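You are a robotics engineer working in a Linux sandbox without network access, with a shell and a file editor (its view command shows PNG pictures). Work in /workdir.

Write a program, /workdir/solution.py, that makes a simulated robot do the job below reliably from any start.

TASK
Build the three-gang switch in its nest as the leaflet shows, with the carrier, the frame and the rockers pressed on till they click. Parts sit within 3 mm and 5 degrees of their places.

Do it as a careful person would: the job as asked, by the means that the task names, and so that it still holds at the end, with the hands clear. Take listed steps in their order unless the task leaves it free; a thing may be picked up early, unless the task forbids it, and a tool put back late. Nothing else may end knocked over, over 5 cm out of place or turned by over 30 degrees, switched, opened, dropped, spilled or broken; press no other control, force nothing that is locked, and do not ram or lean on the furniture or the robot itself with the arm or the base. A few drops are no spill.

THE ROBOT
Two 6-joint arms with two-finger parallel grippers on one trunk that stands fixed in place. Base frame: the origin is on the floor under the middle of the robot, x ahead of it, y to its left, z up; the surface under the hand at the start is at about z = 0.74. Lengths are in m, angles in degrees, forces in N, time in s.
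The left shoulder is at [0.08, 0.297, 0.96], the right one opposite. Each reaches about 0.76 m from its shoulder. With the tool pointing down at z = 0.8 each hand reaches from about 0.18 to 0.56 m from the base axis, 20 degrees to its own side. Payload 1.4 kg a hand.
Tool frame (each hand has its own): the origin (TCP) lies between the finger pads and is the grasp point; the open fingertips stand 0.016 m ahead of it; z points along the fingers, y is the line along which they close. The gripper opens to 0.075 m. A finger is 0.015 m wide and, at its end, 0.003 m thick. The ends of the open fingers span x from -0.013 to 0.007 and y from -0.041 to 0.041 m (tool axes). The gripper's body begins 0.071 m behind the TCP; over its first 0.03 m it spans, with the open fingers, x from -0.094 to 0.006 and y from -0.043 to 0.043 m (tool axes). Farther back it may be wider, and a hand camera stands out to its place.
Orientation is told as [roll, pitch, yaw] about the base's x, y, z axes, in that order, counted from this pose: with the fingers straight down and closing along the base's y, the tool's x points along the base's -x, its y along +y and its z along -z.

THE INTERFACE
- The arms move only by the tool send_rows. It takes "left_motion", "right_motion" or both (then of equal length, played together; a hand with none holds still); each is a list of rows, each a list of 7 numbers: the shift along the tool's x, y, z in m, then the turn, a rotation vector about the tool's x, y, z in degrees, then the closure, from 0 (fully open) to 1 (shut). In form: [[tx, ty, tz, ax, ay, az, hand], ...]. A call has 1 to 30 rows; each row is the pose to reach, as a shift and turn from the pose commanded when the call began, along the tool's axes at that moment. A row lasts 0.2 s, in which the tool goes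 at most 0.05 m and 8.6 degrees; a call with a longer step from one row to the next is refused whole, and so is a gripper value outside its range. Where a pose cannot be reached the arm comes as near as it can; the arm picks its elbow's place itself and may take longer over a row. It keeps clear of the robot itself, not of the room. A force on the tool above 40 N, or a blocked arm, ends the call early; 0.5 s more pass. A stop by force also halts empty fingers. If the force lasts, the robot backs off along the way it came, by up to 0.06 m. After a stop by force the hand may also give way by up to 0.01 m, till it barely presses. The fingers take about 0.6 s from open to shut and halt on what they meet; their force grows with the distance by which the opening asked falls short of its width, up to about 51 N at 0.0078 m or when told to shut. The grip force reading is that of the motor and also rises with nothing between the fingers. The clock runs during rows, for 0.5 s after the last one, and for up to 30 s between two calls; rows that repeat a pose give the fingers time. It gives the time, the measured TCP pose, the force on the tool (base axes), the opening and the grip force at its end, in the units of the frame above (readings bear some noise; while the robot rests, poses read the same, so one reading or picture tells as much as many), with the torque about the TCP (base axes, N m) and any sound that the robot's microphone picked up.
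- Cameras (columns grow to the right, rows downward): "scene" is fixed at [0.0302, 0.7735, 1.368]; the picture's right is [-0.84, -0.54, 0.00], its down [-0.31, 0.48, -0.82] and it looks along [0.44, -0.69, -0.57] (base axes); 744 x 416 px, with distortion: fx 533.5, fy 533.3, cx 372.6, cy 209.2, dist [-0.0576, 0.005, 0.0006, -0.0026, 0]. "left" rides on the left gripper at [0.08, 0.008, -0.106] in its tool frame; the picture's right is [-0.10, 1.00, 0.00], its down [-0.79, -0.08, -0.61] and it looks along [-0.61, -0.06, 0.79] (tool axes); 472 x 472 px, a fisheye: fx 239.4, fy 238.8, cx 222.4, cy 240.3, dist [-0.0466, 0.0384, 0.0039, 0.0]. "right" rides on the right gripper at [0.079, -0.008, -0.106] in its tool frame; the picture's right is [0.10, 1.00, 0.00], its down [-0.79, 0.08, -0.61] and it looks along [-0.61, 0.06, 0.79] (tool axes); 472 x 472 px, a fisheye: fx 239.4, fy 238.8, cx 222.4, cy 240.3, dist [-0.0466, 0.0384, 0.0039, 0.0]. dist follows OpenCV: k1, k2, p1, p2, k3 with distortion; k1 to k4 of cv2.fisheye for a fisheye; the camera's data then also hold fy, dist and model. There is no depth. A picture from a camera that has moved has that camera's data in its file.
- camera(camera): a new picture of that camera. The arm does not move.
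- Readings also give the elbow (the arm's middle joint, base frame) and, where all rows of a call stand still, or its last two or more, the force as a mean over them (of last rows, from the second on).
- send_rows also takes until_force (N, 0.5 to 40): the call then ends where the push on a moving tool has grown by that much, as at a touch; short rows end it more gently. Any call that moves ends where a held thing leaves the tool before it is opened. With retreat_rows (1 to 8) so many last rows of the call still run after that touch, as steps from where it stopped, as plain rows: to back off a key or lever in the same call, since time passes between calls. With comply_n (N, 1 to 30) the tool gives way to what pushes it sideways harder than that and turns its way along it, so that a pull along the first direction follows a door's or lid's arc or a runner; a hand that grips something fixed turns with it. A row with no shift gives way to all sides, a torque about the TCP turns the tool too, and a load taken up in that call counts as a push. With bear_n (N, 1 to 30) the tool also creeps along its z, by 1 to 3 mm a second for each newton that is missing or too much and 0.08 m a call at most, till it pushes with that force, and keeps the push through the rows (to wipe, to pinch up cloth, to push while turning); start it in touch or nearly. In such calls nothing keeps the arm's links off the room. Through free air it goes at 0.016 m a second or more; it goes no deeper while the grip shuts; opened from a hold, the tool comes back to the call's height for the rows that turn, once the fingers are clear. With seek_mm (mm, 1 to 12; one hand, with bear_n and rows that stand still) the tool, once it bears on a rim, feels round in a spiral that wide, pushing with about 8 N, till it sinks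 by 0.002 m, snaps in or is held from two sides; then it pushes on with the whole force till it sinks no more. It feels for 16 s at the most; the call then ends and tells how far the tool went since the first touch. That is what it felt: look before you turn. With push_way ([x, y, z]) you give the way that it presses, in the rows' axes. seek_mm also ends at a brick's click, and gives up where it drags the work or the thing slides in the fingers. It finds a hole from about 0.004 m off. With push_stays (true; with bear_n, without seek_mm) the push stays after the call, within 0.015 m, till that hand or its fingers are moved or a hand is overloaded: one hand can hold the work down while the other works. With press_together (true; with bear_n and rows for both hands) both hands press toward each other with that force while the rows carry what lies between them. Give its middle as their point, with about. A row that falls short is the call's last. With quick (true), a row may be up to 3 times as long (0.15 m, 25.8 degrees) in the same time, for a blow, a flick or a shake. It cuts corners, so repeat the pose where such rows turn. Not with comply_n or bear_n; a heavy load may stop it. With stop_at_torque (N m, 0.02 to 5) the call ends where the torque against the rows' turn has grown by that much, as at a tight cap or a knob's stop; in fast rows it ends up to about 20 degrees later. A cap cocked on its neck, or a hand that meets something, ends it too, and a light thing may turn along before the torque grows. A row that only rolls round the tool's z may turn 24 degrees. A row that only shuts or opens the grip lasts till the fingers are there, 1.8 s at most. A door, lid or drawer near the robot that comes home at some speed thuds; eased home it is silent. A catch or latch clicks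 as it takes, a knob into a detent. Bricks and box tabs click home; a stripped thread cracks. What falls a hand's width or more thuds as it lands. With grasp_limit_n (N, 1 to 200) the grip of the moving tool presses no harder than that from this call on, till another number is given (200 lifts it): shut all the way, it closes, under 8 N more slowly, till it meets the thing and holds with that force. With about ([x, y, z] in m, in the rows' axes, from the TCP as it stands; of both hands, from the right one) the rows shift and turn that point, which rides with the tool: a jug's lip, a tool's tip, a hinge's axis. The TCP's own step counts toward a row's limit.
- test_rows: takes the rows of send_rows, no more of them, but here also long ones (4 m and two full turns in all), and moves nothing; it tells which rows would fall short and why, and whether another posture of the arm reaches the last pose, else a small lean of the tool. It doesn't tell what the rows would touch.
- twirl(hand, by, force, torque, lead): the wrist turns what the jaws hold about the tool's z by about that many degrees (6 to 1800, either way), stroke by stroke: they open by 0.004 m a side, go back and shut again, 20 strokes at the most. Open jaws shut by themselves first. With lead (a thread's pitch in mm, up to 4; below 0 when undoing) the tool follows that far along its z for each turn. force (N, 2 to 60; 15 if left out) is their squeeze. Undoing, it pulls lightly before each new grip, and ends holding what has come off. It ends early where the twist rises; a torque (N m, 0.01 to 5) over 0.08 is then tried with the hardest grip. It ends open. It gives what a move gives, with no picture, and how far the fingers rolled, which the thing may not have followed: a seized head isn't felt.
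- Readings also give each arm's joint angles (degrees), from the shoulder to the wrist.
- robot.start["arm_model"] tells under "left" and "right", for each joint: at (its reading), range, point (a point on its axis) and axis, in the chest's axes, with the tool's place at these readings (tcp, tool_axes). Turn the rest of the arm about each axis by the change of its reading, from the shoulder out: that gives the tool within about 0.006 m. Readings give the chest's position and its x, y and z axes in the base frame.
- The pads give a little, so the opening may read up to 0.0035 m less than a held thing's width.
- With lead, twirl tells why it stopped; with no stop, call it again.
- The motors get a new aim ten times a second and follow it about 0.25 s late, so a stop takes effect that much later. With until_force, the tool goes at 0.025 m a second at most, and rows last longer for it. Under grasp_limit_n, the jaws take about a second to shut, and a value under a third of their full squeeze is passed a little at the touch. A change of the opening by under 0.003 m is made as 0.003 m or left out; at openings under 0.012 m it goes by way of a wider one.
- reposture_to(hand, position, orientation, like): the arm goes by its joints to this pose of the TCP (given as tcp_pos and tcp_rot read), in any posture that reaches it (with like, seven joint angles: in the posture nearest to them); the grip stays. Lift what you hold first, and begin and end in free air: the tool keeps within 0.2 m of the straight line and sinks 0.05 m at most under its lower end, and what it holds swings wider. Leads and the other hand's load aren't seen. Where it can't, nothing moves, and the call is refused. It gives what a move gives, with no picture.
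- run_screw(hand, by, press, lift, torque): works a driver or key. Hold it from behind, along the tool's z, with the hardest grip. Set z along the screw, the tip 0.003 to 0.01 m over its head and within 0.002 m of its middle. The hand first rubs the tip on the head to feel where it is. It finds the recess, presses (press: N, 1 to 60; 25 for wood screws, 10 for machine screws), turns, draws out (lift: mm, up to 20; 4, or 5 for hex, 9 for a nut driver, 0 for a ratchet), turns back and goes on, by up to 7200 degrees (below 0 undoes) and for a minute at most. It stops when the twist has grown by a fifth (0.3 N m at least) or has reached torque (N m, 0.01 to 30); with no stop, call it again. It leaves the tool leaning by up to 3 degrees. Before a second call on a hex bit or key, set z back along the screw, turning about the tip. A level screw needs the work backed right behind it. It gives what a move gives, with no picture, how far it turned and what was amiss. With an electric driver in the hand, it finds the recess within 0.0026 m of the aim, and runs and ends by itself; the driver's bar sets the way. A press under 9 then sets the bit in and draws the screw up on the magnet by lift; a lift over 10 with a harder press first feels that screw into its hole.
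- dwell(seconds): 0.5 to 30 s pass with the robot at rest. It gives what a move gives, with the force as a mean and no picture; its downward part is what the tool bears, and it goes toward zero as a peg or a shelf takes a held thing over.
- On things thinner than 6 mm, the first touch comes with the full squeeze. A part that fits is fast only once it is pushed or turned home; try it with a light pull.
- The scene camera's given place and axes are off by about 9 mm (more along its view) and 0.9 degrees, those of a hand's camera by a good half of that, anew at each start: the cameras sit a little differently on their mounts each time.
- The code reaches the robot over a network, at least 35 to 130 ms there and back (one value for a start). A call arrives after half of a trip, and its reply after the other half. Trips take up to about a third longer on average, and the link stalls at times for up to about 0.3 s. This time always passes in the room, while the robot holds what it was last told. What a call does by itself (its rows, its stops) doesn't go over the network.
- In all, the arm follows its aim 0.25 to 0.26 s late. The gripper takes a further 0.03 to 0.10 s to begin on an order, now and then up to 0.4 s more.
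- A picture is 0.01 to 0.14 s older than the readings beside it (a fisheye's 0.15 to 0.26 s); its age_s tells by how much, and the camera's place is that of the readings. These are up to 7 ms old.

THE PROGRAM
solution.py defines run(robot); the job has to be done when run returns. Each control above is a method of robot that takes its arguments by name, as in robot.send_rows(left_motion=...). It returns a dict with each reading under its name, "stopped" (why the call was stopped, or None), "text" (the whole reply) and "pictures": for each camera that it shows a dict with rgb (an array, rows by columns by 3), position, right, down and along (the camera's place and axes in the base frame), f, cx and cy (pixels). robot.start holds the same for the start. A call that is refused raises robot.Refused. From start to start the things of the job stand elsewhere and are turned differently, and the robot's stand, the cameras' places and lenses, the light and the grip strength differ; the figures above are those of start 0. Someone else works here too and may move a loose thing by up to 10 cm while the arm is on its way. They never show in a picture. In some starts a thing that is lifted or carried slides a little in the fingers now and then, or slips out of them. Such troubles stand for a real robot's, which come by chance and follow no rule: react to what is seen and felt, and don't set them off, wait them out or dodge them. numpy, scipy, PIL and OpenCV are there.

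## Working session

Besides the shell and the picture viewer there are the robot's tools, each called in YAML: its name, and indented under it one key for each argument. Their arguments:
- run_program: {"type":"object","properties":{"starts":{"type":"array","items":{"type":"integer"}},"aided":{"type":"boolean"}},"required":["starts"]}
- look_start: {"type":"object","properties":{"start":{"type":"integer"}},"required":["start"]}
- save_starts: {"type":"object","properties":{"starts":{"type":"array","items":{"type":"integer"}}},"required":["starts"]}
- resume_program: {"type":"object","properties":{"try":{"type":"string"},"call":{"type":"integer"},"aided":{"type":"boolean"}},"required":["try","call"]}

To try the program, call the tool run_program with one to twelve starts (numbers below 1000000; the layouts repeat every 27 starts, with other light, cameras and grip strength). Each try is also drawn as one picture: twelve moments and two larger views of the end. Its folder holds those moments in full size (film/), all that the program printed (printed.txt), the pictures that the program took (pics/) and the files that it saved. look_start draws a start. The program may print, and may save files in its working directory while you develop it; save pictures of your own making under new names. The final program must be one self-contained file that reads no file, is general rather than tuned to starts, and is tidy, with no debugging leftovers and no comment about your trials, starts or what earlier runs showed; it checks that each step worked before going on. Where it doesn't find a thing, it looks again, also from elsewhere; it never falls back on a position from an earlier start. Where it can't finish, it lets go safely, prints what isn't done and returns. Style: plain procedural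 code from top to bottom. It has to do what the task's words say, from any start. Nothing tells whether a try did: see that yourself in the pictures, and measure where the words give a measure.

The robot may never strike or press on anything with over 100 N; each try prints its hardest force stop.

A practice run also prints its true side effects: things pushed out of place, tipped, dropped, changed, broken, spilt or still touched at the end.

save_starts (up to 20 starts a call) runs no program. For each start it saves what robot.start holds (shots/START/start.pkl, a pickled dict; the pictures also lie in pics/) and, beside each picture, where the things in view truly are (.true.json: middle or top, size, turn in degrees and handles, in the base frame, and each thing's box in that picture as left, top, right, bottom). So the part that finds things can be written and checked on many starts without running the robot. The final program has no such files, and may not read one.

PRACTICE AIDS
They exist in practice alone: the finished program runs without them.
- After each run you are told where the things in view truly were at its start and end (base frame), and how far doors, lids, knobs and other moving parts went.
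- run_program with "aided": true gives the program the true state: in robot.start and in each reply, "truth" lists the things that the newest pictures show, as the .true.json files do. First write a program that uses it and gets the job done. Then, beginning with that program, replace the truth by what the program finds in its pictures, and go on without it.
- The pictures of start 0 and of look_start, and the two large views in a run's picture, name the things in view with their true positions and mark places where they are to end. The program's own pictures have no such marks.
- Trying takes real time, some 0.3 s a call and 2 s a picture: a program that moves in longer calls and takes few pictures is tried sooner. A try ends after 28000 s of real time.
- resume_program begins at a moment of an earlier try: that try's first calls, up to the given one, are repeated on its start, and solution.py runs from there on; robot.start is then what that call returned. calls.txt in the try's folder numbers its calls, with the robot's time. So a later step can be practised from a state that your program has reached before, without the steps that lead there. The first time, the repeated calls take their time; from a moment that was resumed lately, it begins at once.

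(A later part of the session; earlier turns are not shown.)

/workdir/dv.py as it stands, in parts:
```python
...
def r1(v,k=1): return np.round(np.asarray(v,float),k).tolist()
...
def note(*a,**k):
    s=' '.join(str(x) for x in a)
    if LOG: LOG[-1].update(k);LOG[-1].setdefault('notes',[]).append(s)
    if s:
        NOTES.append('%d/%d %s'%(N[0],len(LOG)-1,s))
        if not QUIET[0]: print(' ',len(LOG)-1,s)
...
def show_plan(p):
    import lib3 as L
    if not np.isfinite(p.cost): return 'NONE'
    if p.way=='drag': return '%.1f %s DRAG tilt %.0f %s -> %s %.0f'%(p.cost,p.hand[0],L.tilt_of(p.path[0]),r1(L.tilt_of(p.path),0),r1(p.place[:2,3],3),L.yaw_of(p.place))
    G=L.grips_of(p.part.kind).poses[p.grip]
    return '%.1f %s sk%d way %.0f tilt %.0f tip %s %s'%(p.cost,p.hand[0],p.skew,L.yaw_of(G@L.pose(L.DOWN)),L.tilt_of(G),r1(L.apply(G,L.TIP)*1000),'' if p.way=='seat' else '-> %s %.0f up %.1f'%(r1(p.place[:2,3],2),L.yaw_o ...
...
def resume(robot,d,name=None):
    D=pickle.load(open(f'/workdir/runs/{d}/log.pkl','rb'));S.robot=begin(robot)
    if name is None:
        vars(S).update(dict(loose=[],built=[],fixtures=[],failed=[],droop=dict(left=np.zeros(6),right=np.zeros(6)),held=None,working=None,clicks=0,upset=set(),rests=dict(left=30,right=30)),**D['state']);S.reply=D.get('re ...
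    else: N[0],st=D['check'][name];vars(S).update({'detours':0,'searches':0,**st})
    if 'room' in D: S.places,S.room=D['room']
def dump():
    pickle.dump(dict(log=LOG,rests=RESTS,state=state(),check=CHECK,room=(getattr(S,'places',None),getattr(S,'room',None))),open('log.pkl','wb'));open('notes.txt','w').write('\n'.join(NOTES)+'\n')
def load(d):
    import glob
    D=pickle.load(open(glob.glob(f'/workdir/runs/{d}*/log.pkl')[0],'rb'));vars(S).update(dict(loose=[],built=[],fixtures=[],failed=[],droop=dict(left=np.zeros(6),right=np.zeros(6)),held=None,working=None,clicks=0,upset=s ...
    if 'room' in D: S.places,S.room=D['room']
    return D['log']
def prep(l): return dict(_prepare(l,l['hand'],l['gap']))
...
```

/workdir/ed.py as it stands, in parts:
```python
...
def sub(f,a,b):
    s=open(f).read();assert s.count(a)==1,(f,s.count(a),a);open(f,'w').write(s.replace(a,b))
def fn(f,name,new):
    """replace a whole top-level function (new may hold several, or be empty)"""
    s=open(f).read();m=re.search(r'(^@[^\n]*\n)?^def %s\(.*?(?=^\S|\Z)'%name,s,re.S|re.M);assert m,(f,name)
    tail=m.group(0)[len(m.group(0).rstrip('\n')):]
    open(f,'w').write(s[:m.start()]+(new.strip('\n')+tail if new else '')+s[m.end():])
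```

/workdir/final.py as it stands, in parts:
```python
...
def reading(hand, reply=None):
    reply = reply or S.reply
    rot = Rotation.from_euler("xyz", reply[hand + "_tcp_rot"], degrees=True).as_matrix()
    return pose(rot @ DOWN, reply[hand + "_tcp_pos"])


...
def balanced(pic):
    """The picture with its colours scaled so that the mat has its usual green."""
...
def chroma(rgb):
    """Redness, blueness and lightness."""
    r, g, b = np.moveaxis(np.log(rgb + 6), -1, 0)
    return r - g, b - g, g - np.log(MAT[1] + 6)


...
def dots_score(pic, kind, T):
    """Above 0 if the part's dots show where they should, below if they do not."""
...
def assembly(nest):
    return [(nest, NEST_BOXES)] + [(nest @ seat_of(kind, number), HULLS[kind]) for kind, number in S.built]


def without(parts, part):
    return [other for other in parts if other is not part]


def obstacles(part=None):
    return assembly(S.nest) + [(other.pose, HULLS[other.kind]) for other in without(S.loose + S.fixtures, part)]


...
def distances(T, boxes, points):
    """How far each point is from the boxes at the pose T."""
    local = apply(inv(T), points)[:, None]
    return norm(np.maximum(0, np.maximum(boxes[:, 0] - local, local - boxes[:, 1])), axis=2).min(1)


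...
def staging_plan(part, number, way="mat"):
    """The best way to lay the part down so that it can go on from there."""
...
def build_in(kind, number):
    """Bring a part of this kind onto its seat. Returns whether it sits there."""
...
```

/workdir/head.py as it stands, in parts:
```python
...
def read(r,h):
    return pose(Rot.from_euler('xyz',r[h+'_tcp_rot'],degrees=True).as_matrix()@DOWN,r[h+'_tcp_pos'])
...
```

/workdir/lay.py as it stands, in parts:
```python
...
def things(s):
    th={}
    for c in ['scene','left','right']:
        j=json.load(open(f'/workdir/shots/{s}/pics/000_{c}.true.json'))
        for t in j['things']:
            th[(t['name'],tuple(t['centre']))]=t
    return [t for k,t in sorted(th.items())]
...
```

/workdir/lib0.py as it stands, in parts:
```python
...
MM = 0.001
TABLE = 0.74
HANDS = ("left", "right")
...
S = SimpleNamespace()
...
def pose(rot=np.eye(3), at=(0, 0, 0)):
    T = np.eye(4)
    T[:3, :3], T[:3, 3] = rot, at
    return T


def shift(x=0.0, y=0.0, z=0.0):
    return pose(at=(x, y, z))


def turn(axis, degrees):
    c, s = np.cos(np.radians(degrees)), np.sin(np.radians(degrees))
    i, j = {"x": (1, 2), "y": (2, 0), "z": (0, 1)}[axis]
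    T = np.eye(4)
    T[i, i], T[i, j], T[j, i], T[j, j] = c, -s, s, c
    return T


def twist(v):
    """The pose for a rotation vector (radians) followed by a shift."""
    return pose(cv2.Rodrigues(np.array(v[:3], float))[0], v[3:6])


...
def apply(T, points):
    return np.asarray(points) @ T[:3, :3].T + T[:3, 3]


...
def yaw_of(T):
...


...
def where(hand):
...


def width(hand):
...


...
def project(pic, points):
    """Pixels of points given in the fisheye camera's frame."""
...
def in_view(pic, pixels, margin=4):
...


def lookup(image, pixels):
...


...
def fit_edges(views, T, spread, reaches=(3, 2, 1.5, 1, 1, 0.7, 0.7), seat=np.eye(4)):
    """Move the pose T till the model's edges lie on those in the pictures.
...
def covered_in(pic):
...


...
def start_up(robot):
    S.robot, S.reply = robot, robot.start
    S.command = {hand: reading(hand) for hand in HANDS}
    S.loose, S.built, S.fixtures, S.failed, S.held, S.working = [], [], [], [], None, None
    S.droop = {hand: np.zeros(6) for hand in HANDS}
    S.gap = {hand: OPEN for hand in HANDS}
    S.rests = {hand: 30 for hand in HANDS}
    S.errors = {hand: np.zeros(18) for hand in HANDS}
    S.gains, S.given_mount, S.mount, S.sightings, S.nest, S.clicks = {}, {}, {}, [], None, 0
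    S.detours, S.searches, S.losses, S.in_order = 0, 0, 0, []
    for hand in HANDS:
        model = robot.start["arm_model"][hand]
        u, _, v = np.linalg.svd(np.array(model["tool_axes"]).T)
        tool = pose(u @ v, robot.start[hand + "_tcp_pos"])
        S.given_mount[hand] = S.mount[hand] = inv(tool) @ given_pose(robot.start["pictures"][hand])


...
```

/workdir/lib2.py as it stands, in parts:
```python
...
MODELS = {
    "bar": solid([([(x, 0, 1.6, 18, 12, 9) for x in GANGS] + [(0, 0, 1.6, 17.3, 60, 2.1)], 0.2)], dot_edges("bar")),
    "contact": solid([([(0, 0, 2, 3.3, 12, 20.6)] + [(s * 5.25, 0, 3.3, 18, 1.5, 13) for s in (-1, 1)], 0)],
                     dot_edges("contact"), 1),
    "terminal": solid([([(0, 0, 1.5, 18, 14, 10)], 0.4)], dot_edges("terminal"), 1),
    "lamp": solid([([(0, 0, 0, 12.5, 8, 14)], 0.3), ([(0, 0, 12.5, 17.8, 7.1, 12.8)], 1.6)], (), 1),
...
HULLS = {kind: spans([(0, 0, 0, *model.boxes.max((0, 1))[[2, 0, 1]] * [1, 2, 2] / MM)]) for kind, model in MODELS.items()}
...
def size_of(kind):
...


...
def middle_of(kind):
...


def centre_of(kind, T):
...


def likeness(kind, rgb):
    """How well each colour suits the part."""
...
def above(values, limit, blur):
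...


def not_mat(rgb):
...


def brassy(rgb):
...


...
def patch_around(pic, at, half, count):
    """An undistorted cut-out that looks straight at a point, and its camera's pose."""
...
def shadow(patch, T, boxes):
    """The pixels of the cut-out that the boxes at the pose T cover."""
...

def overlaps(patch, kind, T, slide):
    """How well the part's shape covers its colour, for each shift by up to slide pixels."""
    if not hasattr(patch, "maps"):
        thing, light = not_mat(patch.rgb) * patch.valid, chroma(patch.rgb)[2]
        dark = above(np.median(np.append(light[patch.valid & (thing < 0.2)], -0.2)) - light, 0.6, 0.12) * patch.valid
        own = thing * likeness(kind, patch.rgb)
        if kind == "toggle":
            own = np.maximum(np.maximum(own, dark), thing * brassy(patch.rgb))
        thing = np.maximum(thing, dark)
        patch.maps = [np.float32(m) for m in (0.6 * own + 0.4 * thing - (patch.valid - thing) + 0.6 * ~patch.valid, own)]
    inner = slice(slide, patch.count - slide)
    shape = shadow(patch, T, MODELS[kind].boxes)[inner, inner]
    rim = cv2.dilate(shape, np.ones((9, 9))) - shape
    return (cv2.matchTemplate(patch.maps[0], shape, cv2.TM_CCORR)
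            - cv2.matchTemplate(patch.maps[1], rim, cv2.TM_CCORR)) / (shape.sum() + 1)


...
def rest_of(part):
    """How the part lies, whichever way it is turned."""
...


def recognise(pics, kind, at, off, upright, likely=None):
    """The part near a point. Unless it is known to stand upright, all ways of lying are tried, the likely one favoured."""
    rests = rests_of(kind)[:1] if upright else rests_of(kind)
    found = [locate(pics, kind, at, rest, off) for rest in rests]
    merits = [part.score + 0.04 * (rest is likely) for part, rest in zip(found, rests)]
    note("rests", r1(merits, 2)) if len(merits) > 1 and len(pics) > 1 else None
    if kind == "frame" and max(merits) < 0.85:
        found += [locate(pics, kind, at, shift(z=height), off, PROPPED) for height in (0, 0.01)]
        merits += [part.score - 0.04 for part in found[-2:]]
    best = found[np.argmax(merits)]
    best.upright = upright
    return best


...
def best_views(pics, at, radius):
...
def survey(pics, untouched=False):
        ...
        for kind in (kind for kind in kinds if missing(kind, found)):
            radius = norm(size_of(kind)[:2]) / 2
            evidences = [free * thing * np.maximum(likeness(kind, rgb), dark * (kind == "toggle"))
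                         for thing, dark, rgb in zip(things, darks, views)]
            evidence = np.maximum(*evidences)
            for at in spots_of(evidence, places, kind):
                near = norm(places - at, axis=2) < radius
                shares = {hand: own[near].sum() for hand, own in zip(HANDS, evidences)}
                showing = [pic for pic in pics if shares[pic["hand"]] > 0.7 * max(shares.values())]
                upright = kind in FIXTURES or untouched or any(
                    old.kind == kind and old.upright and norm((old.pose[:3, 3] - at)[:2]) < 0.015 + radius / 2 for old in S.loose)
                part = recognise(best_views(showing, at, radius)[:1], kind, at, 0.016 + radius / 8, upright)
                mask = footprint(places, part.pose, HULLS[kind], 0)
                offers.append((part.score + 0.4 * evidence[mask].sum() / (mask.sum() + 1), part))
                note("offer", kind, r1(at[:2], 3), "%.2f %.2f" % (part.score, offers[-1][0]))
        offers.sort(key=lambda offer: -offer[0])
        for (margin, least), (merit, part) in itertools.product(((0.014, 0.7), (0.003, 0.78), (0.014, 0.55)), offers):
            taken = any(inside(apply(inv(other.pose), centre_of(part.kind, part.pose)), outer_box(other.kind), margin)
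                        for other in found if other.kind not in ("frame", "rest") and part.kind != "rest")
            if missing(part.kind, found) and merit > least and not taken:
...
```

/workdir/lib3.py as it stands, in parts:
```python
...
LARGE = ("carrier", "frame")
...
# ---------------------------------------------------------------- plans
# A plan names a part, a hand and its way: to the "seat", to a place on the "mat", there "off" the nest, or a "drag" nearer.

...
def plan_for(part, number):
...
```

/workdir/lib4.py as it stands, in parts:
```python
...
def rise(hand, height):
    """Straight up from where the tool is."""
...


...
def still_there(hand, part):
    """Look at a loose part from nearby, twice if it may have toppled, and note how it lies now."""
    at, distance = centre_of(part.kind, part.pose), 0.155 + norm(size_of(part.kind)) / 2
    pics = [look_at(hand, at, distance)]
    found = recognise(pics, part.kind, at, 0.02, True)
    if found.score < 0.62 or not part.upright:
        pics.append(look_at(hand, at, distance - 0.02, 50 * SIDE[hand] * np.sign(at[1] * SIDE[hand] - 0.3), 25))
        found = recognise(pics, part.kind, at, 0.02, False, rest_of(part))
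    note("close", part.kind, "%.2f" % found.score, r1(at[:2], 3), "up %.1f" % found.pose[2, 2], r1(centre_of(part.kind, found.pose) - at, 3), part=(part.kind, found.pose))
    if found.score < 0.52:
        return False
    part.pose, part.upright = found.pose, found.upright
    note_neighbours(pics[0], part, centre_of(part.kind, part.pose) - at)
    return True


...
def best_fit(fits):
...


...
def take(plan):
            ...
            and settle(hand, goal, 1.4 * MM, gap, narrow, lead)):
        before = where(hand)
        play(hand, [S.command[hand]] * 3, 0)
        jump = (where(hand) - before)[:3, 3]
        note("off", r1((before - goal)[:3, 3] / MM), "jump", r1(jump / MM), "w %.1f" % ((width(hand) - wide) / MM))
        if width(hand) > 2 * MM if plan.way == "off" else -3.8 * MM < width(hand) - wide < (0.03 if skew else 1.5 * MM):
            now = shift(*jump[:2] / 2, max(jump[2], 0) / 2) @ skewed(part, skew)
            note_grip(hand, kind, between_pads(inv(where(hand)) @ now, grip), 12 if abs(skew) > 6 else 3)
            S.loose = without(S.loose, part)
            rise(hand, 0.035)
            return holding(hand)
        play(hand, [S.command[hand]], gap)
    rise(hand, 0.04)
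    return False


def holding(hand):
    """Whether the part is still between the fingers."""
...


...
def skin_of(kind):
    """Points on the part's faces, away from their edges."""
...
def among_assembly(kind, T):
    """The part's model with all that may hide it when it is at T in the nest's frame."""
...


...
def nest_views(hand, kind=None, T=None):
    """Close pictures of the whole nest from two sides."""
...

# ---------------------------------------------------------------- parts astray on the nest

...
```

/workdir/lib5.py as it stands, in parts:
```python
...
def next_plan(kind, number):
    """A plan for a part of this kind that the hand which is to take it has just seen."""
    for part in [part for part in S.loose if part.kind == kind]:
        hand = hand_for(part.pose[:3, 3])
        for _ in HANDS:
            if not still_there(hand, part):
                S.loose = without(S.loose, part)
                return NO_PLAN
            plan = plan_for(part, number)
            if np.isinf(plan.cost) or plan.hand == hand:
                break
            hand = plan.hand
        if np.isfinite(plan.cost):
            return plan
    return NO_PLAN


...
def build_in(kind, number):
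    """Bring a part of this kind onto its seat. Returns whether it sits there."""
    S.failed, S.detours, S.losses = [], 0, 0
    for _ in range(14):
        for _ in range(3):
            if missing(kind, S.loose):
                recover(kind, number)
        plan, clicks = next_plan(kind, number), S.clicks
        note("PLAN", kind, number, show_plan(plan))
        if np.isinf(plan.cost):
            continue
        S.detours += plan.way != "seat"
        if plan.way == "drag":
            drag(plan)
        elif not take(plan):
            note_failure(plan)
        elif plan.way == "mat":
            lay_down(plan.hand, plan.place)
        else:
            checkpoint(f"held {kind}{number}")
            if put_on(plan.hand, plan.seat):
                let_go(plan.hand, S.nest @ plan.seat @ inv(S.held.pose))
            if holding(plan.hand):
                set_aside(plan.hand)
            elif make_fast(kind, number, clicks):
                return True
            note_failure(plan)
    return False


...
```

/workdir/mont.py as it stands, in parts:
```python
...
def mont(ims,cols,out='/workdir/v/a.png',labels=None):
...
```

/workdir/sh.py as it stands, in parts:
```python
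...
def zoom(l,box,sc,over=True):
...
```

View /workdir/v/a.png

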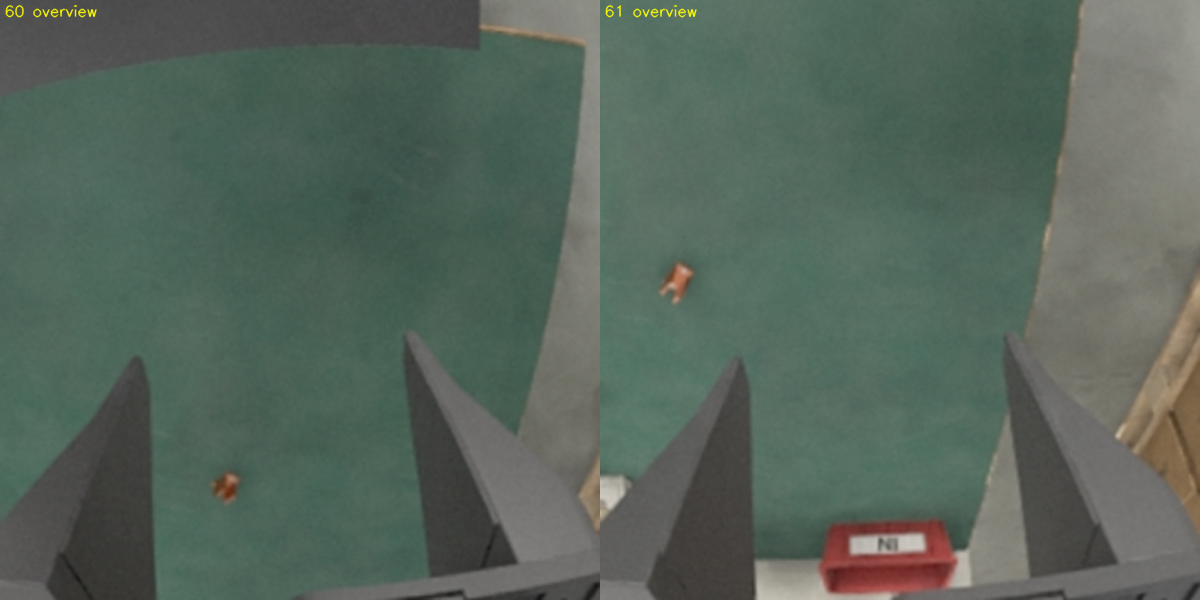

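```bash
cd /workdir; python sh.py 056_start309 "[74,75]" "(100,372,60,332)" 2 1 1200; cp v/a.png v/b.png
```

```text
(no output)
```

View /workdir/v/b.png

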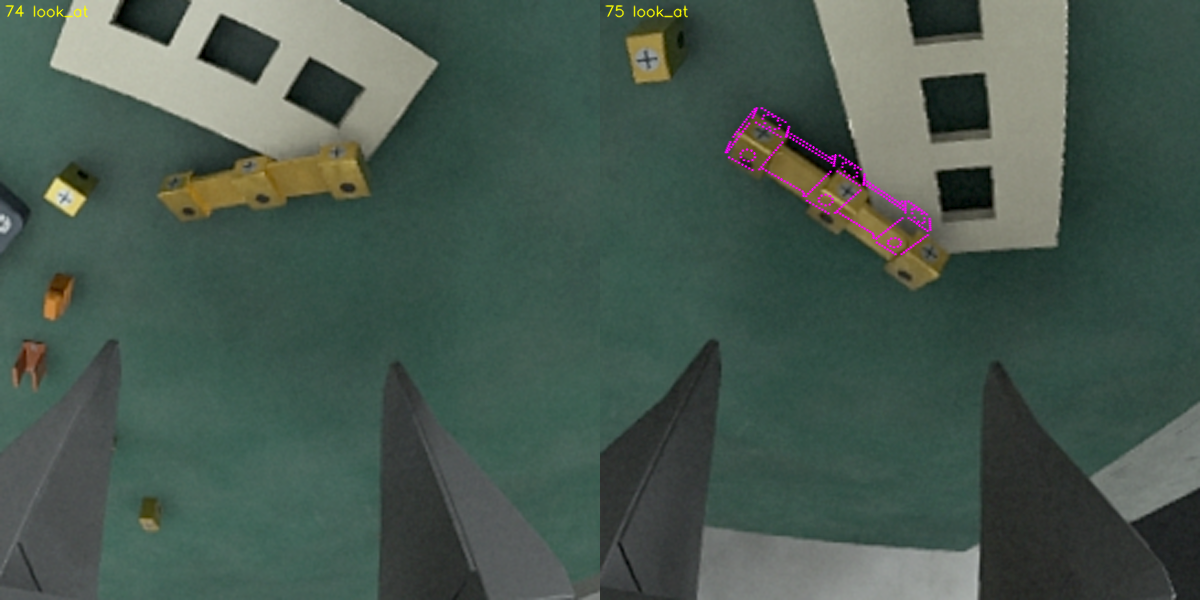

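```bash
cd /workdir; cat ed.py; for k in 0 1 2 3 4 5; do cp lib$k.py bak/lib${k}_056.py; done
cat > e4.py <<'EOF'
from ed import *
# --- doubts about the way of lying
sub('lib0.py','S.detours, S.searches, S.losses, S.in_order = 0, 0, 0, []','S.detours, S.searches, S.losses, S.in_order, S.doubted = 0, 0, 0, [], []')
sub('lib2.py','merits = [part.score + 0.04 * (rest is likely) for part, rest in zip(found, rests)]',
 'merits = [part.score + 0.04 * (rest is likely) - 0.07 * sum(rest is other for other in S.doubted) for part, rest in zip(found, rests)]')
sub('lib4.py','''            S.loose = without(S.loose, part)
            rise(hand, 0.035)
            return holding(hand)
''','''            S.loose, S.doubted = without(S.loose, part), []
            rise(hand, 0.035)
            return holding(hand)
        S.doubted += [rest_of(part)] * (width(hand) > 2 * MM)
''')
sub('lib5.py','S.failed, S.detours, S.losses = [], 0, 0','S.failed, S.doubted, S.detours, S.losses = [], [], 0, 0')
# --- own colour
sub('lib2.py','''def overlaps(patch, kind, T, slide):
    """How well the part's shape covers its colour, for each shift by up to slide pixels."""
    if not hasattr(patch, "maps"):
        thing, light = not_mat(patch.rgb) * patch.valid, chroma(patch.rgb)[2]
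        dark = above(np.median(np.append(light[patch.valid & (thing < 0.2)], -0.2)) - light, 0.6, 0.12) * patch.valid
        own = thing * likeness(kind, patch.rgb)
        if kind == "toggle":
            own = np.maximum(np.maximum(own, dark), thing * brassy(patch.rgb))
        thing = np.maximum(thing, dark)
''','''def showing(patch, kind):
    """Which pixels of the cut-out show any thing, and which have this part's colour."""
    thing, light = not_mat(patch.rgb) * patch.valid, chroma(patch.rgb)[2]
    dark = above(np.median(np.append(light[patch.valid & (thing < 0.2)], -0.2)) - light, 0.6, 0.12) * patch.valid
    own = thing * likeness(kind, patch.rgb)
    if kind == "toggle":
        own = np.maximum(np.maximum(own, dark), thing * brassy(patch.rgb))
    return np.maximum(thing, dark), own


def overlaps(patch, kind, T, slide):
    """How well the part's shape covers its colour, for each shift by up to slide pixels."""
    if not hasattr(patch, "maps"):
        thing, own = showing(patch, kind)
''')
sub('lib2.py','''                showing = [pic for pic in pics if shares''','''                telling = [pic for pic in pics if shares''')
sub('lib2.py','best_views(showing, at, radius)','best_views(telling, at, radius)')
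s=open('lib4.py').read()
a=s.index('# ---------------------------------------------------------------- parts astray on the nest')
s=s[:a]+'''# ---------------------------------------------------------------- parts that have fallen onto other things

def depths(eye, ways, T, boxes):
    """How far along each ray the nearest of the boxes at the pose T lies; endless if none does."""
    eye, ways = apply(inv(T), eye), (ways @ T[:3, :3] + 1e-10)[:, None]
    a, b = (boxes[:, 0] - eye) / ways, (boxes[:, 1] - eye) / ways
    enters, leaves = np.minimum(a, b).max(2), np.maximum(a, b).min(2)
    return np.where(enters < leaves, enters, np.inf).min(1)


def patch_with_rays(pic, at, half, count):
    """A cut-out with its eye, its rays, and how far along each of them the assembly or the table lies."""
    patch = patch_around(pic, at, half, count)
    u, v = np.meshgrid(*[(np.arange(count) - (count - 1) / 2) / patch.focal] * 2)
    patch.eye, patch.ways = patch.view[:3, 3], np.dstack([u, v, np.ones_like(u)]).reshape(-1, 3) @ patch.view[:3, :3].T
    patch.far = np.min([depths(patch.eye, patch.ways, T, boxes) for T, boxes in assembly(S.nest)]
                       + [(TABLE - patch.eye[2]) / np.minimum(patch.ways[:, 2], -0.1)], 0)
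    return patch


def changes(pic, before):
    """A cut-out of the nest in which all that differs from an earlier picture is marked."""
    patch = patch_with_rays(pic, S.nest[:3, 3], 0.125, 280)
    pixels = project(before, apply(inv(before["pose"]), patch.eye + patch.ways * patch.far[:, None])).reshape(*patch.valid.shape, 2)
    old, new = (np.dstack(chroma(rgb)) for rgb in (cv2.remap(balanced(before), np.float32(pixels), None, cv2.INTER_LINEAR), patch.rgb))
    # Shadows darken a little, so darkening has to be strong to count.
    more = np.maximum((new - cv2.dilate(old, np.ones((3, 3)))) / [0.1, 0.1, 0.22], (cv2.erode(old, np.ones((3, 3))) - new) / [0.1, 0.1, 0.5])
    patch.valid &= in_view(before, pixels) & ~lookup(covered_in(before), pixels)
    for other in S.loose + S.fixtures:
        patch.valid &= shadow(patch, other.pose, HULLS[other.kind] + [[-4 * MM], [4 * MM]]) < 0.5
    solid_there = np.maximum(not_mat(patch.rgb), above(-new[..., 2], 0.6, 0.1))
    patch.marked = cv2.medianBlur(np.float32(above(more.max(2), 1, 0.3) * solid_there * patch.valid), 3)
    return patch


def support_gap(points, things):
    """How far each point is from the table and the things."""
    return np.min([points[:, 2] - TABLE] + [distances(T, boxes, points) for T, boxes in things], 0)


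def most_marked(patches, points, radius):
    """The point around which most is marked in all cut-outs."""
    amount = np.ones(len(points))
    for patch in patches:
        sight = apply(inv(patch.view), points)
        pixels = sight[:, :2] / sight[:, 2:] * patch.focal + (patch.count - 1) / 2
        amount *= 0.1 + lookup(cv2.GaussianBlur(patch.marked, (0, 0), radius / 2 / 0.0009), pixels)
    return points[amount.argmax()]


def agreement(kind, T, samples):
    """How well the part at T, as far as the assembly does not hide it, covers just what is marked."""
    both, either = 0, 0.1 * sum(len(marked) for *_, marked in samples) / 4
    for eye, ways, far, marked in samples:
        shows = depths(eye, ways, T, MODELS[kind].boxes) < far
        both, either = both + 2 * marked[shows].sum(), either + marked.sum() + shows.sum()
    return both / either


def tumbled(kind, pics, patches, points, things):
    """The part near one of the points, in whatever pose on the things it fits the marks best; with a score for how sure that is."""
    radius, samples, dice = norm(size_of(kind)) / 2, [], np.random.default_rng(0)
    at = most_marked(patches, points[support_gap(points, things) < radius], radius)
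    for patch in patches:
        aside = norm(np.cross(patch.ways, at - patch.eye), axis=1) / norm(patch.ways, axis=1)
        near = dice.permutation(np.nonzero(patch.valid.ravel() & (aside < 1.2 * radius + 0.005))[0])[:1200]
        samples.append((patch.eye, patch.ways[near], patch.far[near], patch.marked.ravel()[near]))
    if sum(marked.sum() / (len(marked) + 1) for *_, marked in samples) < 0.08:
        return SimpleNamespace(score=0)
    tries = [shift(*at) @ turn("z", yaw) @ pose(rest[:3, :3]) @ shift(*-middle_of(kind))
             for rest in rests_of(kind) for yaw in yaw_of(S.nest) + np.arange(0, 180 if abs(rest[2, 2]) > 0.99 else 360, 22.5)]
    tries = [(agreement(kind, T, samples), T) for T in tries]
    for keep, count, reach in ((40, 20, 0.004), (20, 50, 0.0025), (8, 120, 0.0012), (4, 150, 0.0006)):
        tries = sorted(tries, key=lambda found: -found[0])[:keep]
        for k, _ in itertools.product(range(len(tries)), range(count)):
            centre = shift(*centre_of(kind, tries[k][1]))
            T = centre @ twist(dice.normal(size=6) * reach / np.repeat([radius, 1.5], 3)) @ inv(centre) @ tries[k][1]
            tries[k] = best_fit([tries[k], (agreement(kind, T, samples), T)])
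    fits = []
    for _, T in tries:
        level = shift(*centre_of(kind, T))
        views = [(pic, pic["pose"], among_assembly(kind, inv(S.nest) @ T), covered_in(pic)) for pic in pics]
        T, edges = fit_edges(views, level, (4, 4, 4, 1, 1, 1), (2, 1.5, 1, 1, 0.7), inv(level) @ T)
        fits.append((agreement(kind, T, samples) + 0.3 * edges, T))
    score, T = best_fit(fits)
    score *= support_gap(apply(T, skin_of(kind)), things).min() < 0.006
    note("FOUND", kind, r1([fit[0] for fit in fits], 2), r1(centre_of(kind, T), 3), "up %.2f" % T[2, 2], part=(kind, T))
    return SimpleNamespace(kind=kind, pose=T, score=score)


def astray(kind):
    """The part that has come to lie on the nest since that was last seen in order."""
    pics = nest_views(S.in_order[0]["hand"])
    points = apply(S.nest, np.mgrid[-90:91:3, -60:61:3, -21:46:3].reshape(3, -1).T * MM)
    return tumbled(kind, pics, [changes(pic, before) for pic, before in zip(pics, S.in_order)], points, assembly(S.nest))


def propped(pics, part):
    """A loose part that may lean on another thing or lie on it."""
    at = centre_of(part.kind, part.pose)
    patches = [patch_with_rays(pic, at, 0.09, 200) for pic in pics]
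    for patch in patches:
        patch.marked = np.float32(above(showing(patch, part.kind)[1], 0.3, 0.15) * patch.valid)
    points = np.mgrid[-24:25:2, -24:25:2, 4:41:2].reshape(3, -1).T * MM + [*at[:2], TABLE]
    return tumbled(part.kind, pics, patches, points, obstacles(part))
'''
open('lib4.py','w').write(s)
EOF
python e4.py
sed -i "s/vars(S).update({'detours':0,'searches':0,\*\*st})/vars(S).update({'detours':0,'searches':0,'doubted':[],**st})/; s/load.D=D;S.detours=0/load.D=D;S.detours=0;S.doubted=[]/" dv.py
cat > t56.py <<'EOF'
from dv import *
from lib4 import *
import time
from sh import zoom
from mont import mont
import dv
L=load(sys.argv[1]);idx=eval(sys.argv[2]);kind=sys.argv[3];ims=[]
for i in idx:
    pics=[prep(L[i-1]),prep(L[i])];S.built=L[i]['built']
    part=SimpleNamespace(kind=kind,pose=L[i]['part'][1])
    S.loose=[p for p in S.loose if p.kind!=kind]
    t=time.time();f=propped(pics,part);print(f.score,time.time()-t,[ (x['centre'],x['tilt'],x['yaw']) for x in L[i]['truth'] if kind in x['name'] and norm(np.array(x['centre'])-part.pose[:3,3])<.05])
    if f.score:
        print(show_plan(staging_plan(f,0,'off')))
        for p in pics:
            u,v=project(p,apply(inv(p['pose']),centre_of(kind,f.pose))).astype(int)
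            ims.append(zoom(dict(p,part=(kind,f.pose)),(u-60,u+60,v-60,v+60),3))
mont(ims,4)
EOF
grep "close bar" runs/056_start309/notes.txt; python t56.py 056_start309 "[75]" bar
```

```text
import re
def sub(f,a,b):
    s=open(f).read();assert s.count(a)==1,(f,s.count(a),a);open(f,'w').write(s.replace(a,b))
def fn(f,name,new):
    """replace a whole top-level function (new may hold several, or be empty)"""
    s=open(f).read();m=re.search(r'(^@[^\n]*\n)?^def %s\(.*?(?=^\S|\Z)'%name,s,re.S|re.M);assert m,(f,name)
    tail=m.group(0)[len(m.group(0).rstrip('\n')):]
    open(f,'w').write(s[:m.start()]+(new.strip('\n')+tail if new else '')+s[m.end():])
88/38 close bar 0.86 [0.448, 0.094] up 1.0 [0.003, 0.001, -0.0]
91/39 close bar 0.87 [0.45, 0.095] up 1.0 [0.004, 0.003, 0.001]
180/75 close bar 0.51 [0.391, 0.04] up 0.0 [0.006, 0.008, 0.0]
286/125 close bar 0.51 [0.391, 0.039] up 0.0 [0.004, 0.01, 0.0]
392/175 close bar 0.48 [0.303, -0.254] up 0.0 [0.003, -0.002, -0.0]
498/225 close bar 0.51 [0.391, 0.04] up 0.0 [0.006, 0.008, 0.0]
604/275 close bar 0.46 [0.303, -0.255] up 0.0 [0.003, -0.001, -0.0]
710/325 close bar 0.48 [0.391, 0.04] up 0.0 [0.005, 0.008, 0.0]
816/375 close bar 0.51 [0.391, 0.04] up 0.0 [0.005, 0.009, 0.0]
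922/425 close bar 0.51 [0.391, 0.039] up 0.0 [0.005, 0.01, 0.0]
1028/475 close bar 0.48 [0.302, -0.254] up 0.0 [0.003, -0.002, -0.0]
1134/525 close bar 0.47 [0.303, -0.255] up 0.0 [0.003, -0.001, -0.0]
1240/575 close bar 0.47 [0.302, -0.254] up -0.0 [0.004, -0.001, -0.0]
1346/625 close bar 0.47 [0.302, -0.255] up -0.0 [0.005, 0.0, -0.0]
1452/675 close bar 0.50 [0.391, 0.04] up 0.0 [0.005, 0.009, 0.0]
  -1 FOUND bar [0.57, 0.56, 0.56, 0.56] [0.377, 0.041, 0.767] up -0.59
0.5694334213657036 3.393338441848755 [([0.389, 0.051, 0.758], 68, -20.0)]
22.7 r sk0 way 90 tilt -90 tip [-0.0, -2.2, 6.0] -> [0.34, -0.39] -30 up 0.0
```

```bash
cd /workdir; cat >> t56.py <<'EOF'
if len(sys.argv)>4:
    at=centre_of(kind,part.pose)
    for p in pics:
        pt=patch_with_rays(p,at,.09,200);th,own=showing(pt,kind)
        ims+= [cv2.resize(np.uint8(np.clip(pt.rgb[...,::-1],0,255)),(360,360)),cv2.resize(np.uint8(np.dstack([own]*3)*255),(360,360))]
    mont(ims,3)
EOF
python t56.py 056_start309 "[75]" bar 1
```

```text
  -1 FOUND bar [0.57, 0.56, 0.56, 0.56] [0.377, 0.041, 0.767] up -0.59
0.5694334213657036 3.5321643352508545 [([0.389, 0.051, 0.758], 68, -20.0)]
22.7 r sk0 way 90 tilt -90 tip [-0.0, -2.2, 6.0] -> [0.34, -0.39] -30 up 0.0
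```

View /workdir/v/a.png

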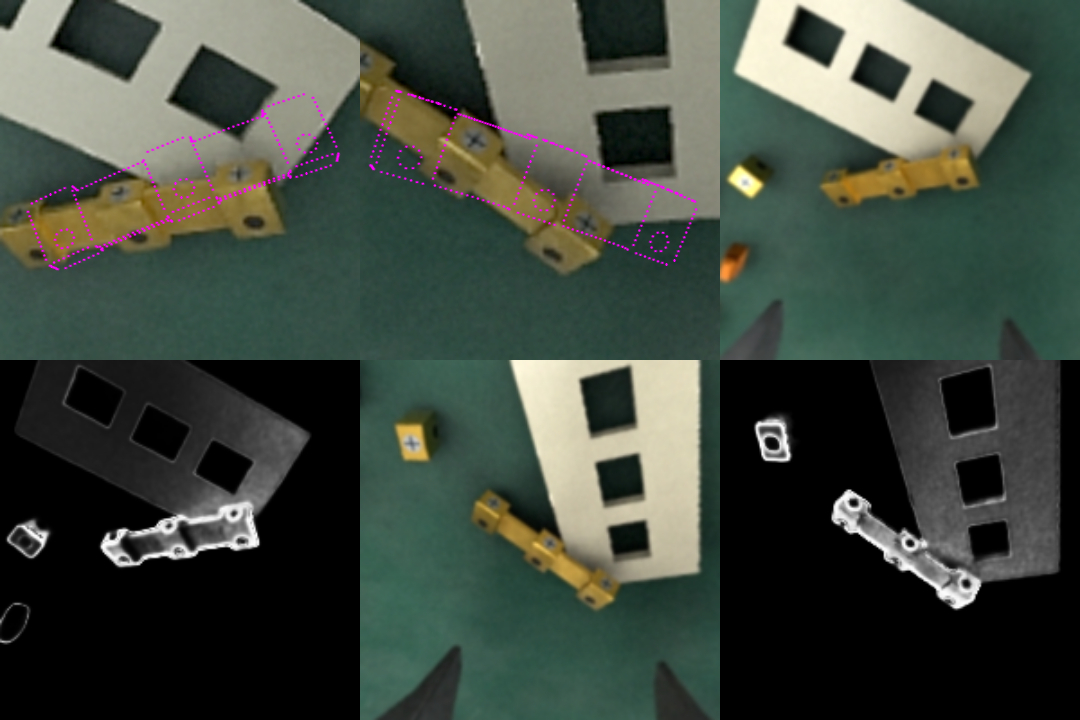

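```bash
cd /workdir; cat > e5.py <<'EOF'
from ed import *
fn('lib4.py','propped','''
def propped(pics, part):
    """A loose part that may lean on another thing or lie on it: it is what suits its colour better than that thing's."""
    at = centre_of(part.kind, part.pose)
    patches = [patch_with_rays(pic, at, 0.09, 200) for pic in pics]
    for patch in patches:
        thing, own = showing(patch, part.kind)
        for other in without(S.loose + S.fixtures, part):
            there = shadow(patch, other.pose, HULLS[other.kind] + [[-5 * MM], [5 * MM]]) > 0.5
            thing = thing * ~(there & (likeness(other.kind, patch.rgb) >= own))
        patch.marked = cv2.medianBlur(np.float32(thing), 3)
    points = np.mgrid[-24:25:2, -24:25:2, 4:41:2].reshape(3, -1).T * MM + [*at[:2], TABLE]
    return tumbled(part.kind, pics, patches, points, obstacles(part))
''')
EOF
python e5.py; sed -i 's/pt=patch_with_rays(p,at,.09,200);th,own=showing(pt,kind)/pt=patch_with_rays(p,at,.09,200);th,own=showing(pt,kind)\n        for other in S.loose+S.fixtures: th=th*~((shadow(pt,other.pose,HULLS[other.kind]+[[-.005],[.005]])>.5)\&(likeness(other.kind,pt.rgb)>=own))\n        own=th/' t56.py; python t56.py 056_start309 "[75,125,225,325]" bar 1
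```

```text
  -1 FOUND bar [0.96, 0.95, 0.94, 0.93] [0.393, 0.042, 0.759] up -0.00
0.9593559975034139 3.616614818572998 [([0.389, 0.051, 0.758], 68, -20.0)]
15.3 l sk0 way 90 tilt 60 tip [0.0, 0.0, 7.5] -> [0.32, 0.14] -165 up 1.0
  -1 FOUND bar [0.95, 0.95, 0.94, 0.92] [0.393, 0.041, 0.76] up 0.72
0.9480634251018816 3.6122875213623047 [([0.389, 0.051, 0.758], 68, -20.0)]
10.6 l sk0 way 90 tilt 33 tip [0.0, 0.0, 9.0] -> [0.32, 0.14] -150 up 1.0
  -1 FOUND bar [0.98, 0.98, 0.95, 0.96] [0.393, 0.042, 0.76] up -0.18
0.9825785903114317 3.611240863800049 [([0.389, 0.051, 0.758], 68, -20.0)]
16.3 l sk0 way -90 tilt -48 tip [0.0, 0.0, 7.5] -> [0.32, 0.14] -60 up 1.0
  -1 FOUND bar [0.98, 0.95, 0.95, 0.94] [0.394, 0.043, 0.759] up 0.25
0.9774959021047402 3.654510498046875 [([0.389, 0.051, 0.758], 68, -20.0)]
14.4 r sk0 way -90 tilt -24 tip [-0.0, -2.2, 7.5] -> [0.34, -0.4] 165 up 1.0
```

View /workdir/v/a.png

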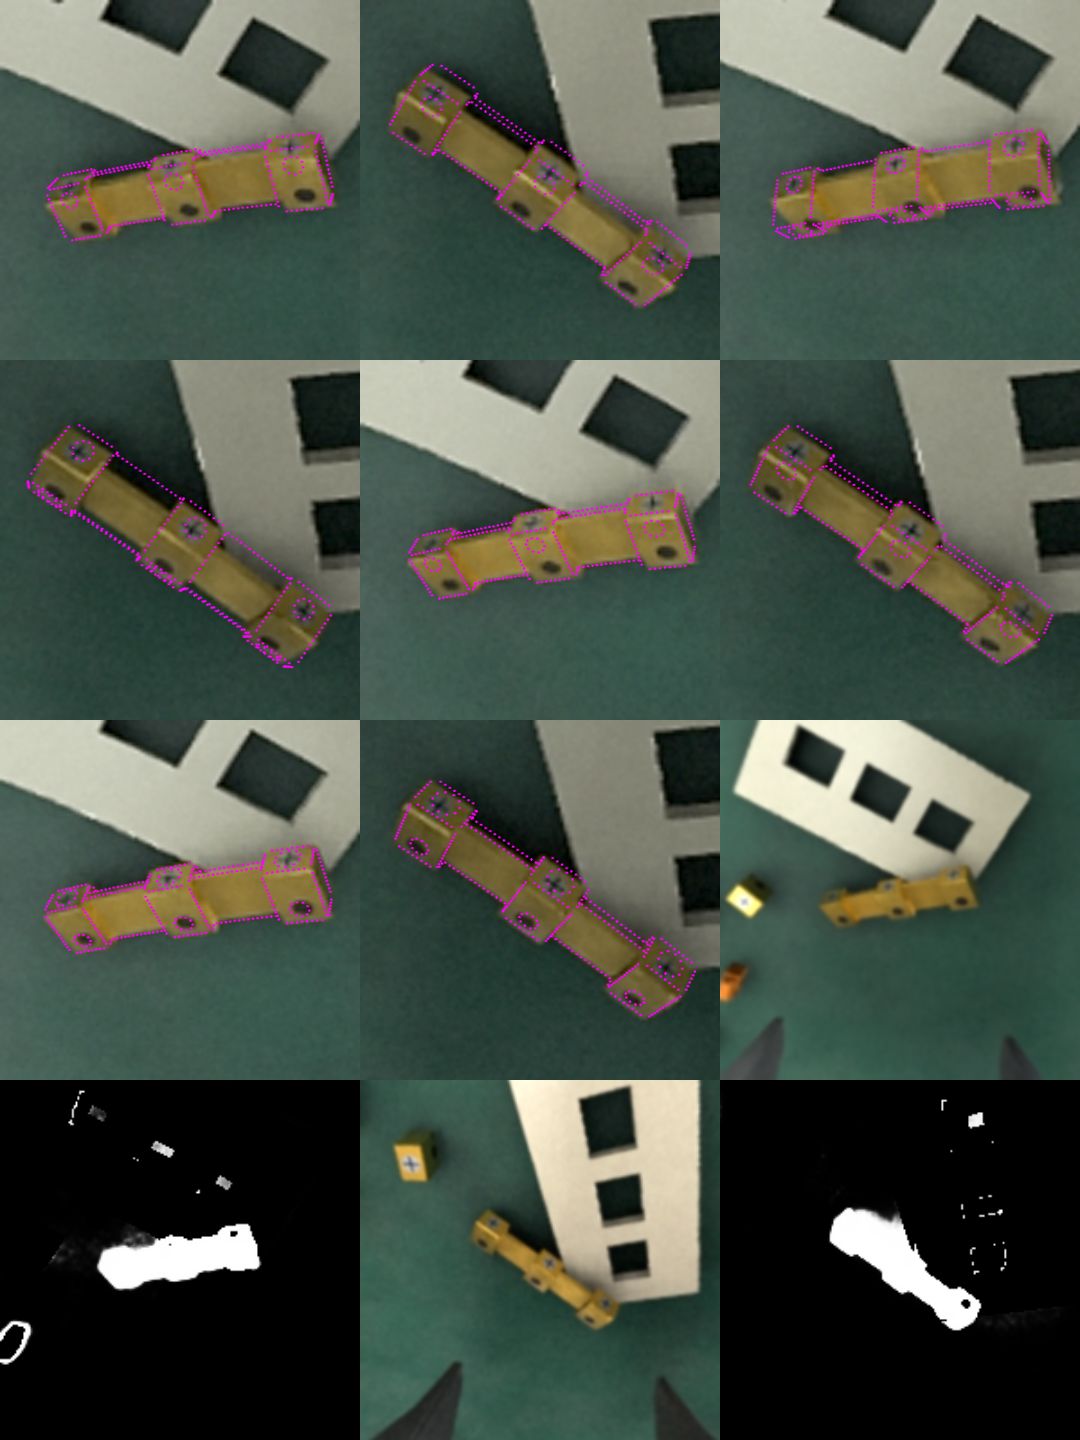

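```bash
cd /workdir; cat > e6.py <<'EOF'
from ed import *
fn('lib4.py','propped','''
def propped(pics, part):
    """A loose part that may lean on another thing or lie on it: it is what suits its colour better than that thing's."""
    at = centre_of(part.kind, part.pose)
    if min(distances(T, boxes, [at])[0] for T, boxes in obstacles(part)) > norm(size_of(part.kind)) / 2 + 0.01:
        return SimpleNamespace(score=0)
    patches = [patch_with_rays(pic, at, 0.09, 200) for pic in pics]
    for patch in patches:
        own = showing(patch, part.kind)[1]
        for other in without(S.loose + S.fixtures, part):
            there = shadow(patch, other.pose, HULLS[other.kind] + [[-5 * MM], [5 * MM]]) > 0.5
            own = own * ~(there & (likeness(other.kind, patch.rgb) >= own))
        patch.marked = cv2.morphologyEx(np.float32(above(own, 0.1, 0.04)), cv2.MORPH_CLOSE, np.ones((5, 5)))
    points = np.mgrid[-24:25:2, -24:25:2, 4:41:2].reshape(3, -1).T * MM + [*at[:2], TABLE]
    return tumbled(part.kind, pics, patches, points, obstacles(part))
''')
sub('lib4.py','''        fits.append((agreement(kind, T, samples) + 0.3 * edges, T))''',
'''        fits.append((agreement(kind, T, samples) + 0.3 * edges + 0.05 * sum(dots_score(pic, kind, T) for pic in pics), T))''')
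sub('lib4.py','''    return SimpleNamespace(kind=kind, pose=T, score=score)''','''    return SimpleNamespace(kind=kind, pose=T, score=score, upright=False)''')
sub('lib4.py','''    if found.score < 0.52:
        return False
    part.pose, part.upright''','''    leaning = propped(pics, part) if found.score < 0.56 and part.kind not in LARGE else None
    part.leans = bool(leaning and leaning.score > 0.85)
    found = leaning if part.leans else found
    if found.score < 0.52:
        return False
    part.pose, part.upright''')
sub('lib5.py','''            plan = plan_for(part, number)''','''            plan = staging_plan(part, number, "off") if part.leans else plan_for(part, number)''')
sub('lib5.py','''        elif plan.way == "mat":''','''        elif plan.way != "seat":''')
sub('lib3.py','''there "off" the nest, or a "drag" nearer.''','''there "off" another thing, or a "drag" nearer.''')
EOF
python e6.py; python t56.py 056_start309 "[75,125,225,325,375,425,525,675]" bar; grep -n "" runs/056_start309/calls.txt | sed -n 140,146p;  grep "==" runs/056_start306/notes.txt runs/056_start309/notes.txt; sed -n 590,606p runs/056_start306/calls.txt; cat drop_dev.py
```

```text
  -1 FOUND bar [1.04, 0.97, 0.94, 0.91] [0.394, 0.044, 0.759] up 0.25
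1.0395951078744599 3.6485183238983154 [([0.389, 0.051, 0.758], 68, -20.0)]
14.4 r sk0 way -90 tilt -24 tip [-0.0, -2.2, 7.5] -> [0.34, -0.4] 165 up 1.0
  -1 FOUND bar [1.04, 1.03, 0.97, 0.94] [0.394, 0.044, 0.759] up 0.29
1.0350459502554339 3.5803489685058594 [([0.389, 0.051, 0.758], 68, -20.0)]
14.3 r sk0 way -90 tilt -24 tip [-0.0, -2.2, 7.5] -> [0.34, -0.4] 165 up 1.0
  -1 FOUND bar [1.03, 0.96, 0.95, 0.96] [0.394, 0.043, 0.76] up 0.32
1.0330702405843755 3.6537070274353027 [([0.389, 0.051, 0.758], 68, -20.0)]
14.3 r sk0 way -90 tilt -24 tip [-0.0, -2.2, 7.5] -> [0.34, -0.4] 165 up 1.0
  -1 FOUND bar [0.96, 1.02, 1.05, 0.96] [0.394, 0.044, 0.759] up 0.30
1.0500366027848775 3.6441924571990967 [([0.389, 0.051, 0.758], 68, -20.0)]
14.3 r sk0 way -90 tilt -24 tip [-0.0, -2.2, 7.5] -> [0.34, -0.4] 165 up 1.0
  -1 FOUND bar [1.06, 1.06, 0.98, 1.02] [0.394, 0.044, 0.759] up 0.32
1.0608433884313597 3.60555100440979 [([0.389, 0.051, 0.758], 68, -20.0)]
14.2 r sk0 way -90 tilt -24 tip [-0.0, -2.2, 7.5] -> [0.34, -0.4] 165 up 1.0
  -1 FOUND bar [1.06, 0.92, 0.91, 1.02] [0.394, 0.043, 0.759] up 0.31
1.0571714002963668 3.627471923828125 [([0.389, 0.051, 0.758], 68, -20.0)]
14.2 r sk0 way -90 tilt -24 tip [-0.0, -2.2, 7.5] -> [0.34, -0.4] 165 up 1.0
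  -1 FOUND bar [0.54, 0.53, 0.52, 0.5] [0.306, -0.217, 0.75] up 0.05
0.5375860856087713 3.613506555557251 []
17.9 r sk0 way 0 tilt -0 tip [-2.7, 1.5, 9.8] -> [0.32, -0.43] -15 up 0.0
  -1 FOUND bar [1.07, 1.07, 0.96, 1.06] [0.394, 0.044, 0.759] up 0.29
1.0682801104829978 3.5728843212127686 [([0.389, 0.051, 0.758], 68, -20.0)]
14.3 r sk0 way -90 tilt -24 tip [-0.0, -2.2, 7.5] -> [0.34, -0.4] 165 up 1.0
140:140 288.9 s camera
141:141 291.3 s send_rows
142:142 291.4 s camera
143:143 308.2 s send_rows
144:144 314.5 s send_rows
145:145 314.6 s camera
146:146 319.1 s send_rows
runs/056_start306/notes.txt:== ready call 86 t 154
runs/056_start306/notes.txt:== held bar0 call 174 t 374
runs/056_start306/notes.txt:== done bar0 call 188 t 406
runs/056_start306/notes.txt:== held contact0 call 199 t 436
runs/056_start306/notes.txt:== done contact0 call 212 t 464
runs/056_start306/notes.txt:== held contact2 call 295 t 662
runs/056_start306/notes.txt:== done contact2 call 308 t 690
runs/056_start306/notes.txt:== held contact1 call 318 t 715
runs/056_start306/notes.txt:== done contact1 call 332 t 747
runs/056_start306/notes.txt:== held terminal0 call 348 t 789
runs/056_start306/notes.txt:== done terminal0 call 361 t 818
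runs/056_start306/notes.txt:== held terminal2 call 425 t 965
runs/056_start306/notes.txt:== done terminal2 call 439 t 996
runs/056_start306/notes.txt:== held terminal1 call 471 t 1083
runs/056_start306/notes.txt:== done terminal1 call 484 t 1112
runs/056_start309/notes.txt:== ready call 86 t 163
590 1355.0 s send_rows
591 1356.4 s send_rows
592 1356.4 s camera
593 1358.3 s send_rows
594 1364.9 s send_rows
595 1366.4 s send_rows
596 1366.5 s camera
597 1370.0 s send_rows
598 1371.0 s send_rows
599 1372.3 s send_rows
600 1374.1 s send_rows
601 1378.9 s send_rows
602 1378.9 s camera
603 1382.6 s send_rows
604 1382.6 s camera
605 1390.4 s send_rows
606 1393.2 s send_rows
import sys;sys.path.insert(0,'/workdir')
import dv,lib5
from lib4 import *
def run(robot):
  try:
    dv.QUIET[0]=True
    rng=np.random.default_rng(int(robot.start['pictures']['left']['rgb'].sum()))
    todo={(k,int(rng.integers(COUNTS[k]))) for k in FITS};real=lib5.put_on
    def put_on(hand,seat):
        kind=S.held.kind;key=(kind,sum(b[0]==kind for b in S.built))
        if key not in todo: return real(hand,seat)
        todo.remove(key)
        top=max(apply(inv(S.nest)@T,corners(b))[...,2].max() for T,b in assembly(S.nest))
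        for _ in range(50):
            wide=rng.choice([.006,.03]);T=S.nest@shift(*rng.normal(size=2)*wide*[1,.6],top+.006-seat[2,3])@seat@turn('z',rng.normal()*wide*600)@turn('y',rng.normal()*8)
            if reachable(hand,T@inv(S.held.pose)): break
        travel(hand,T@inv(S.held.pose));play(hand,[S.command[hand]]*3,min(OPEN,S.held.width+.02));note('LOST',kind);S.held=None
        return False
    lib5.put_on=put_on
    lib5.run(dv.begin(robot))
  finally: dv.dump()
```

```bash
cd /workdir
cat > res_dev.py <<'EOF'
import sys;sys.path.insert(0,'/workdir')
import dv,lib5
from lib4 import *
RUN,CHECK,KIND,NUMBER='056_start309','ready','bar',0
def run(robot):
  try:
    dv.QUIET[0]=True
    dv.resume(robot,RUN,CHECK);S.reply=robot.start
    S.in_order=[dv.prep(p) for p in S.in_order]
    S.command={h:reading(h) for h in HANDS};S.rests={h:0 for h in HANDS};S.working=min(HANDS,key=lambda h:abs(reading(h)[1,3]))
    S.loose=[p for p in S.loose if p.kind!=KIND]
    print(lib5.build_in(KIND,NUMBER))
  finally: dv.dump()
EOF
cp res_dev.py solution.py
```

```text
(no output)
```

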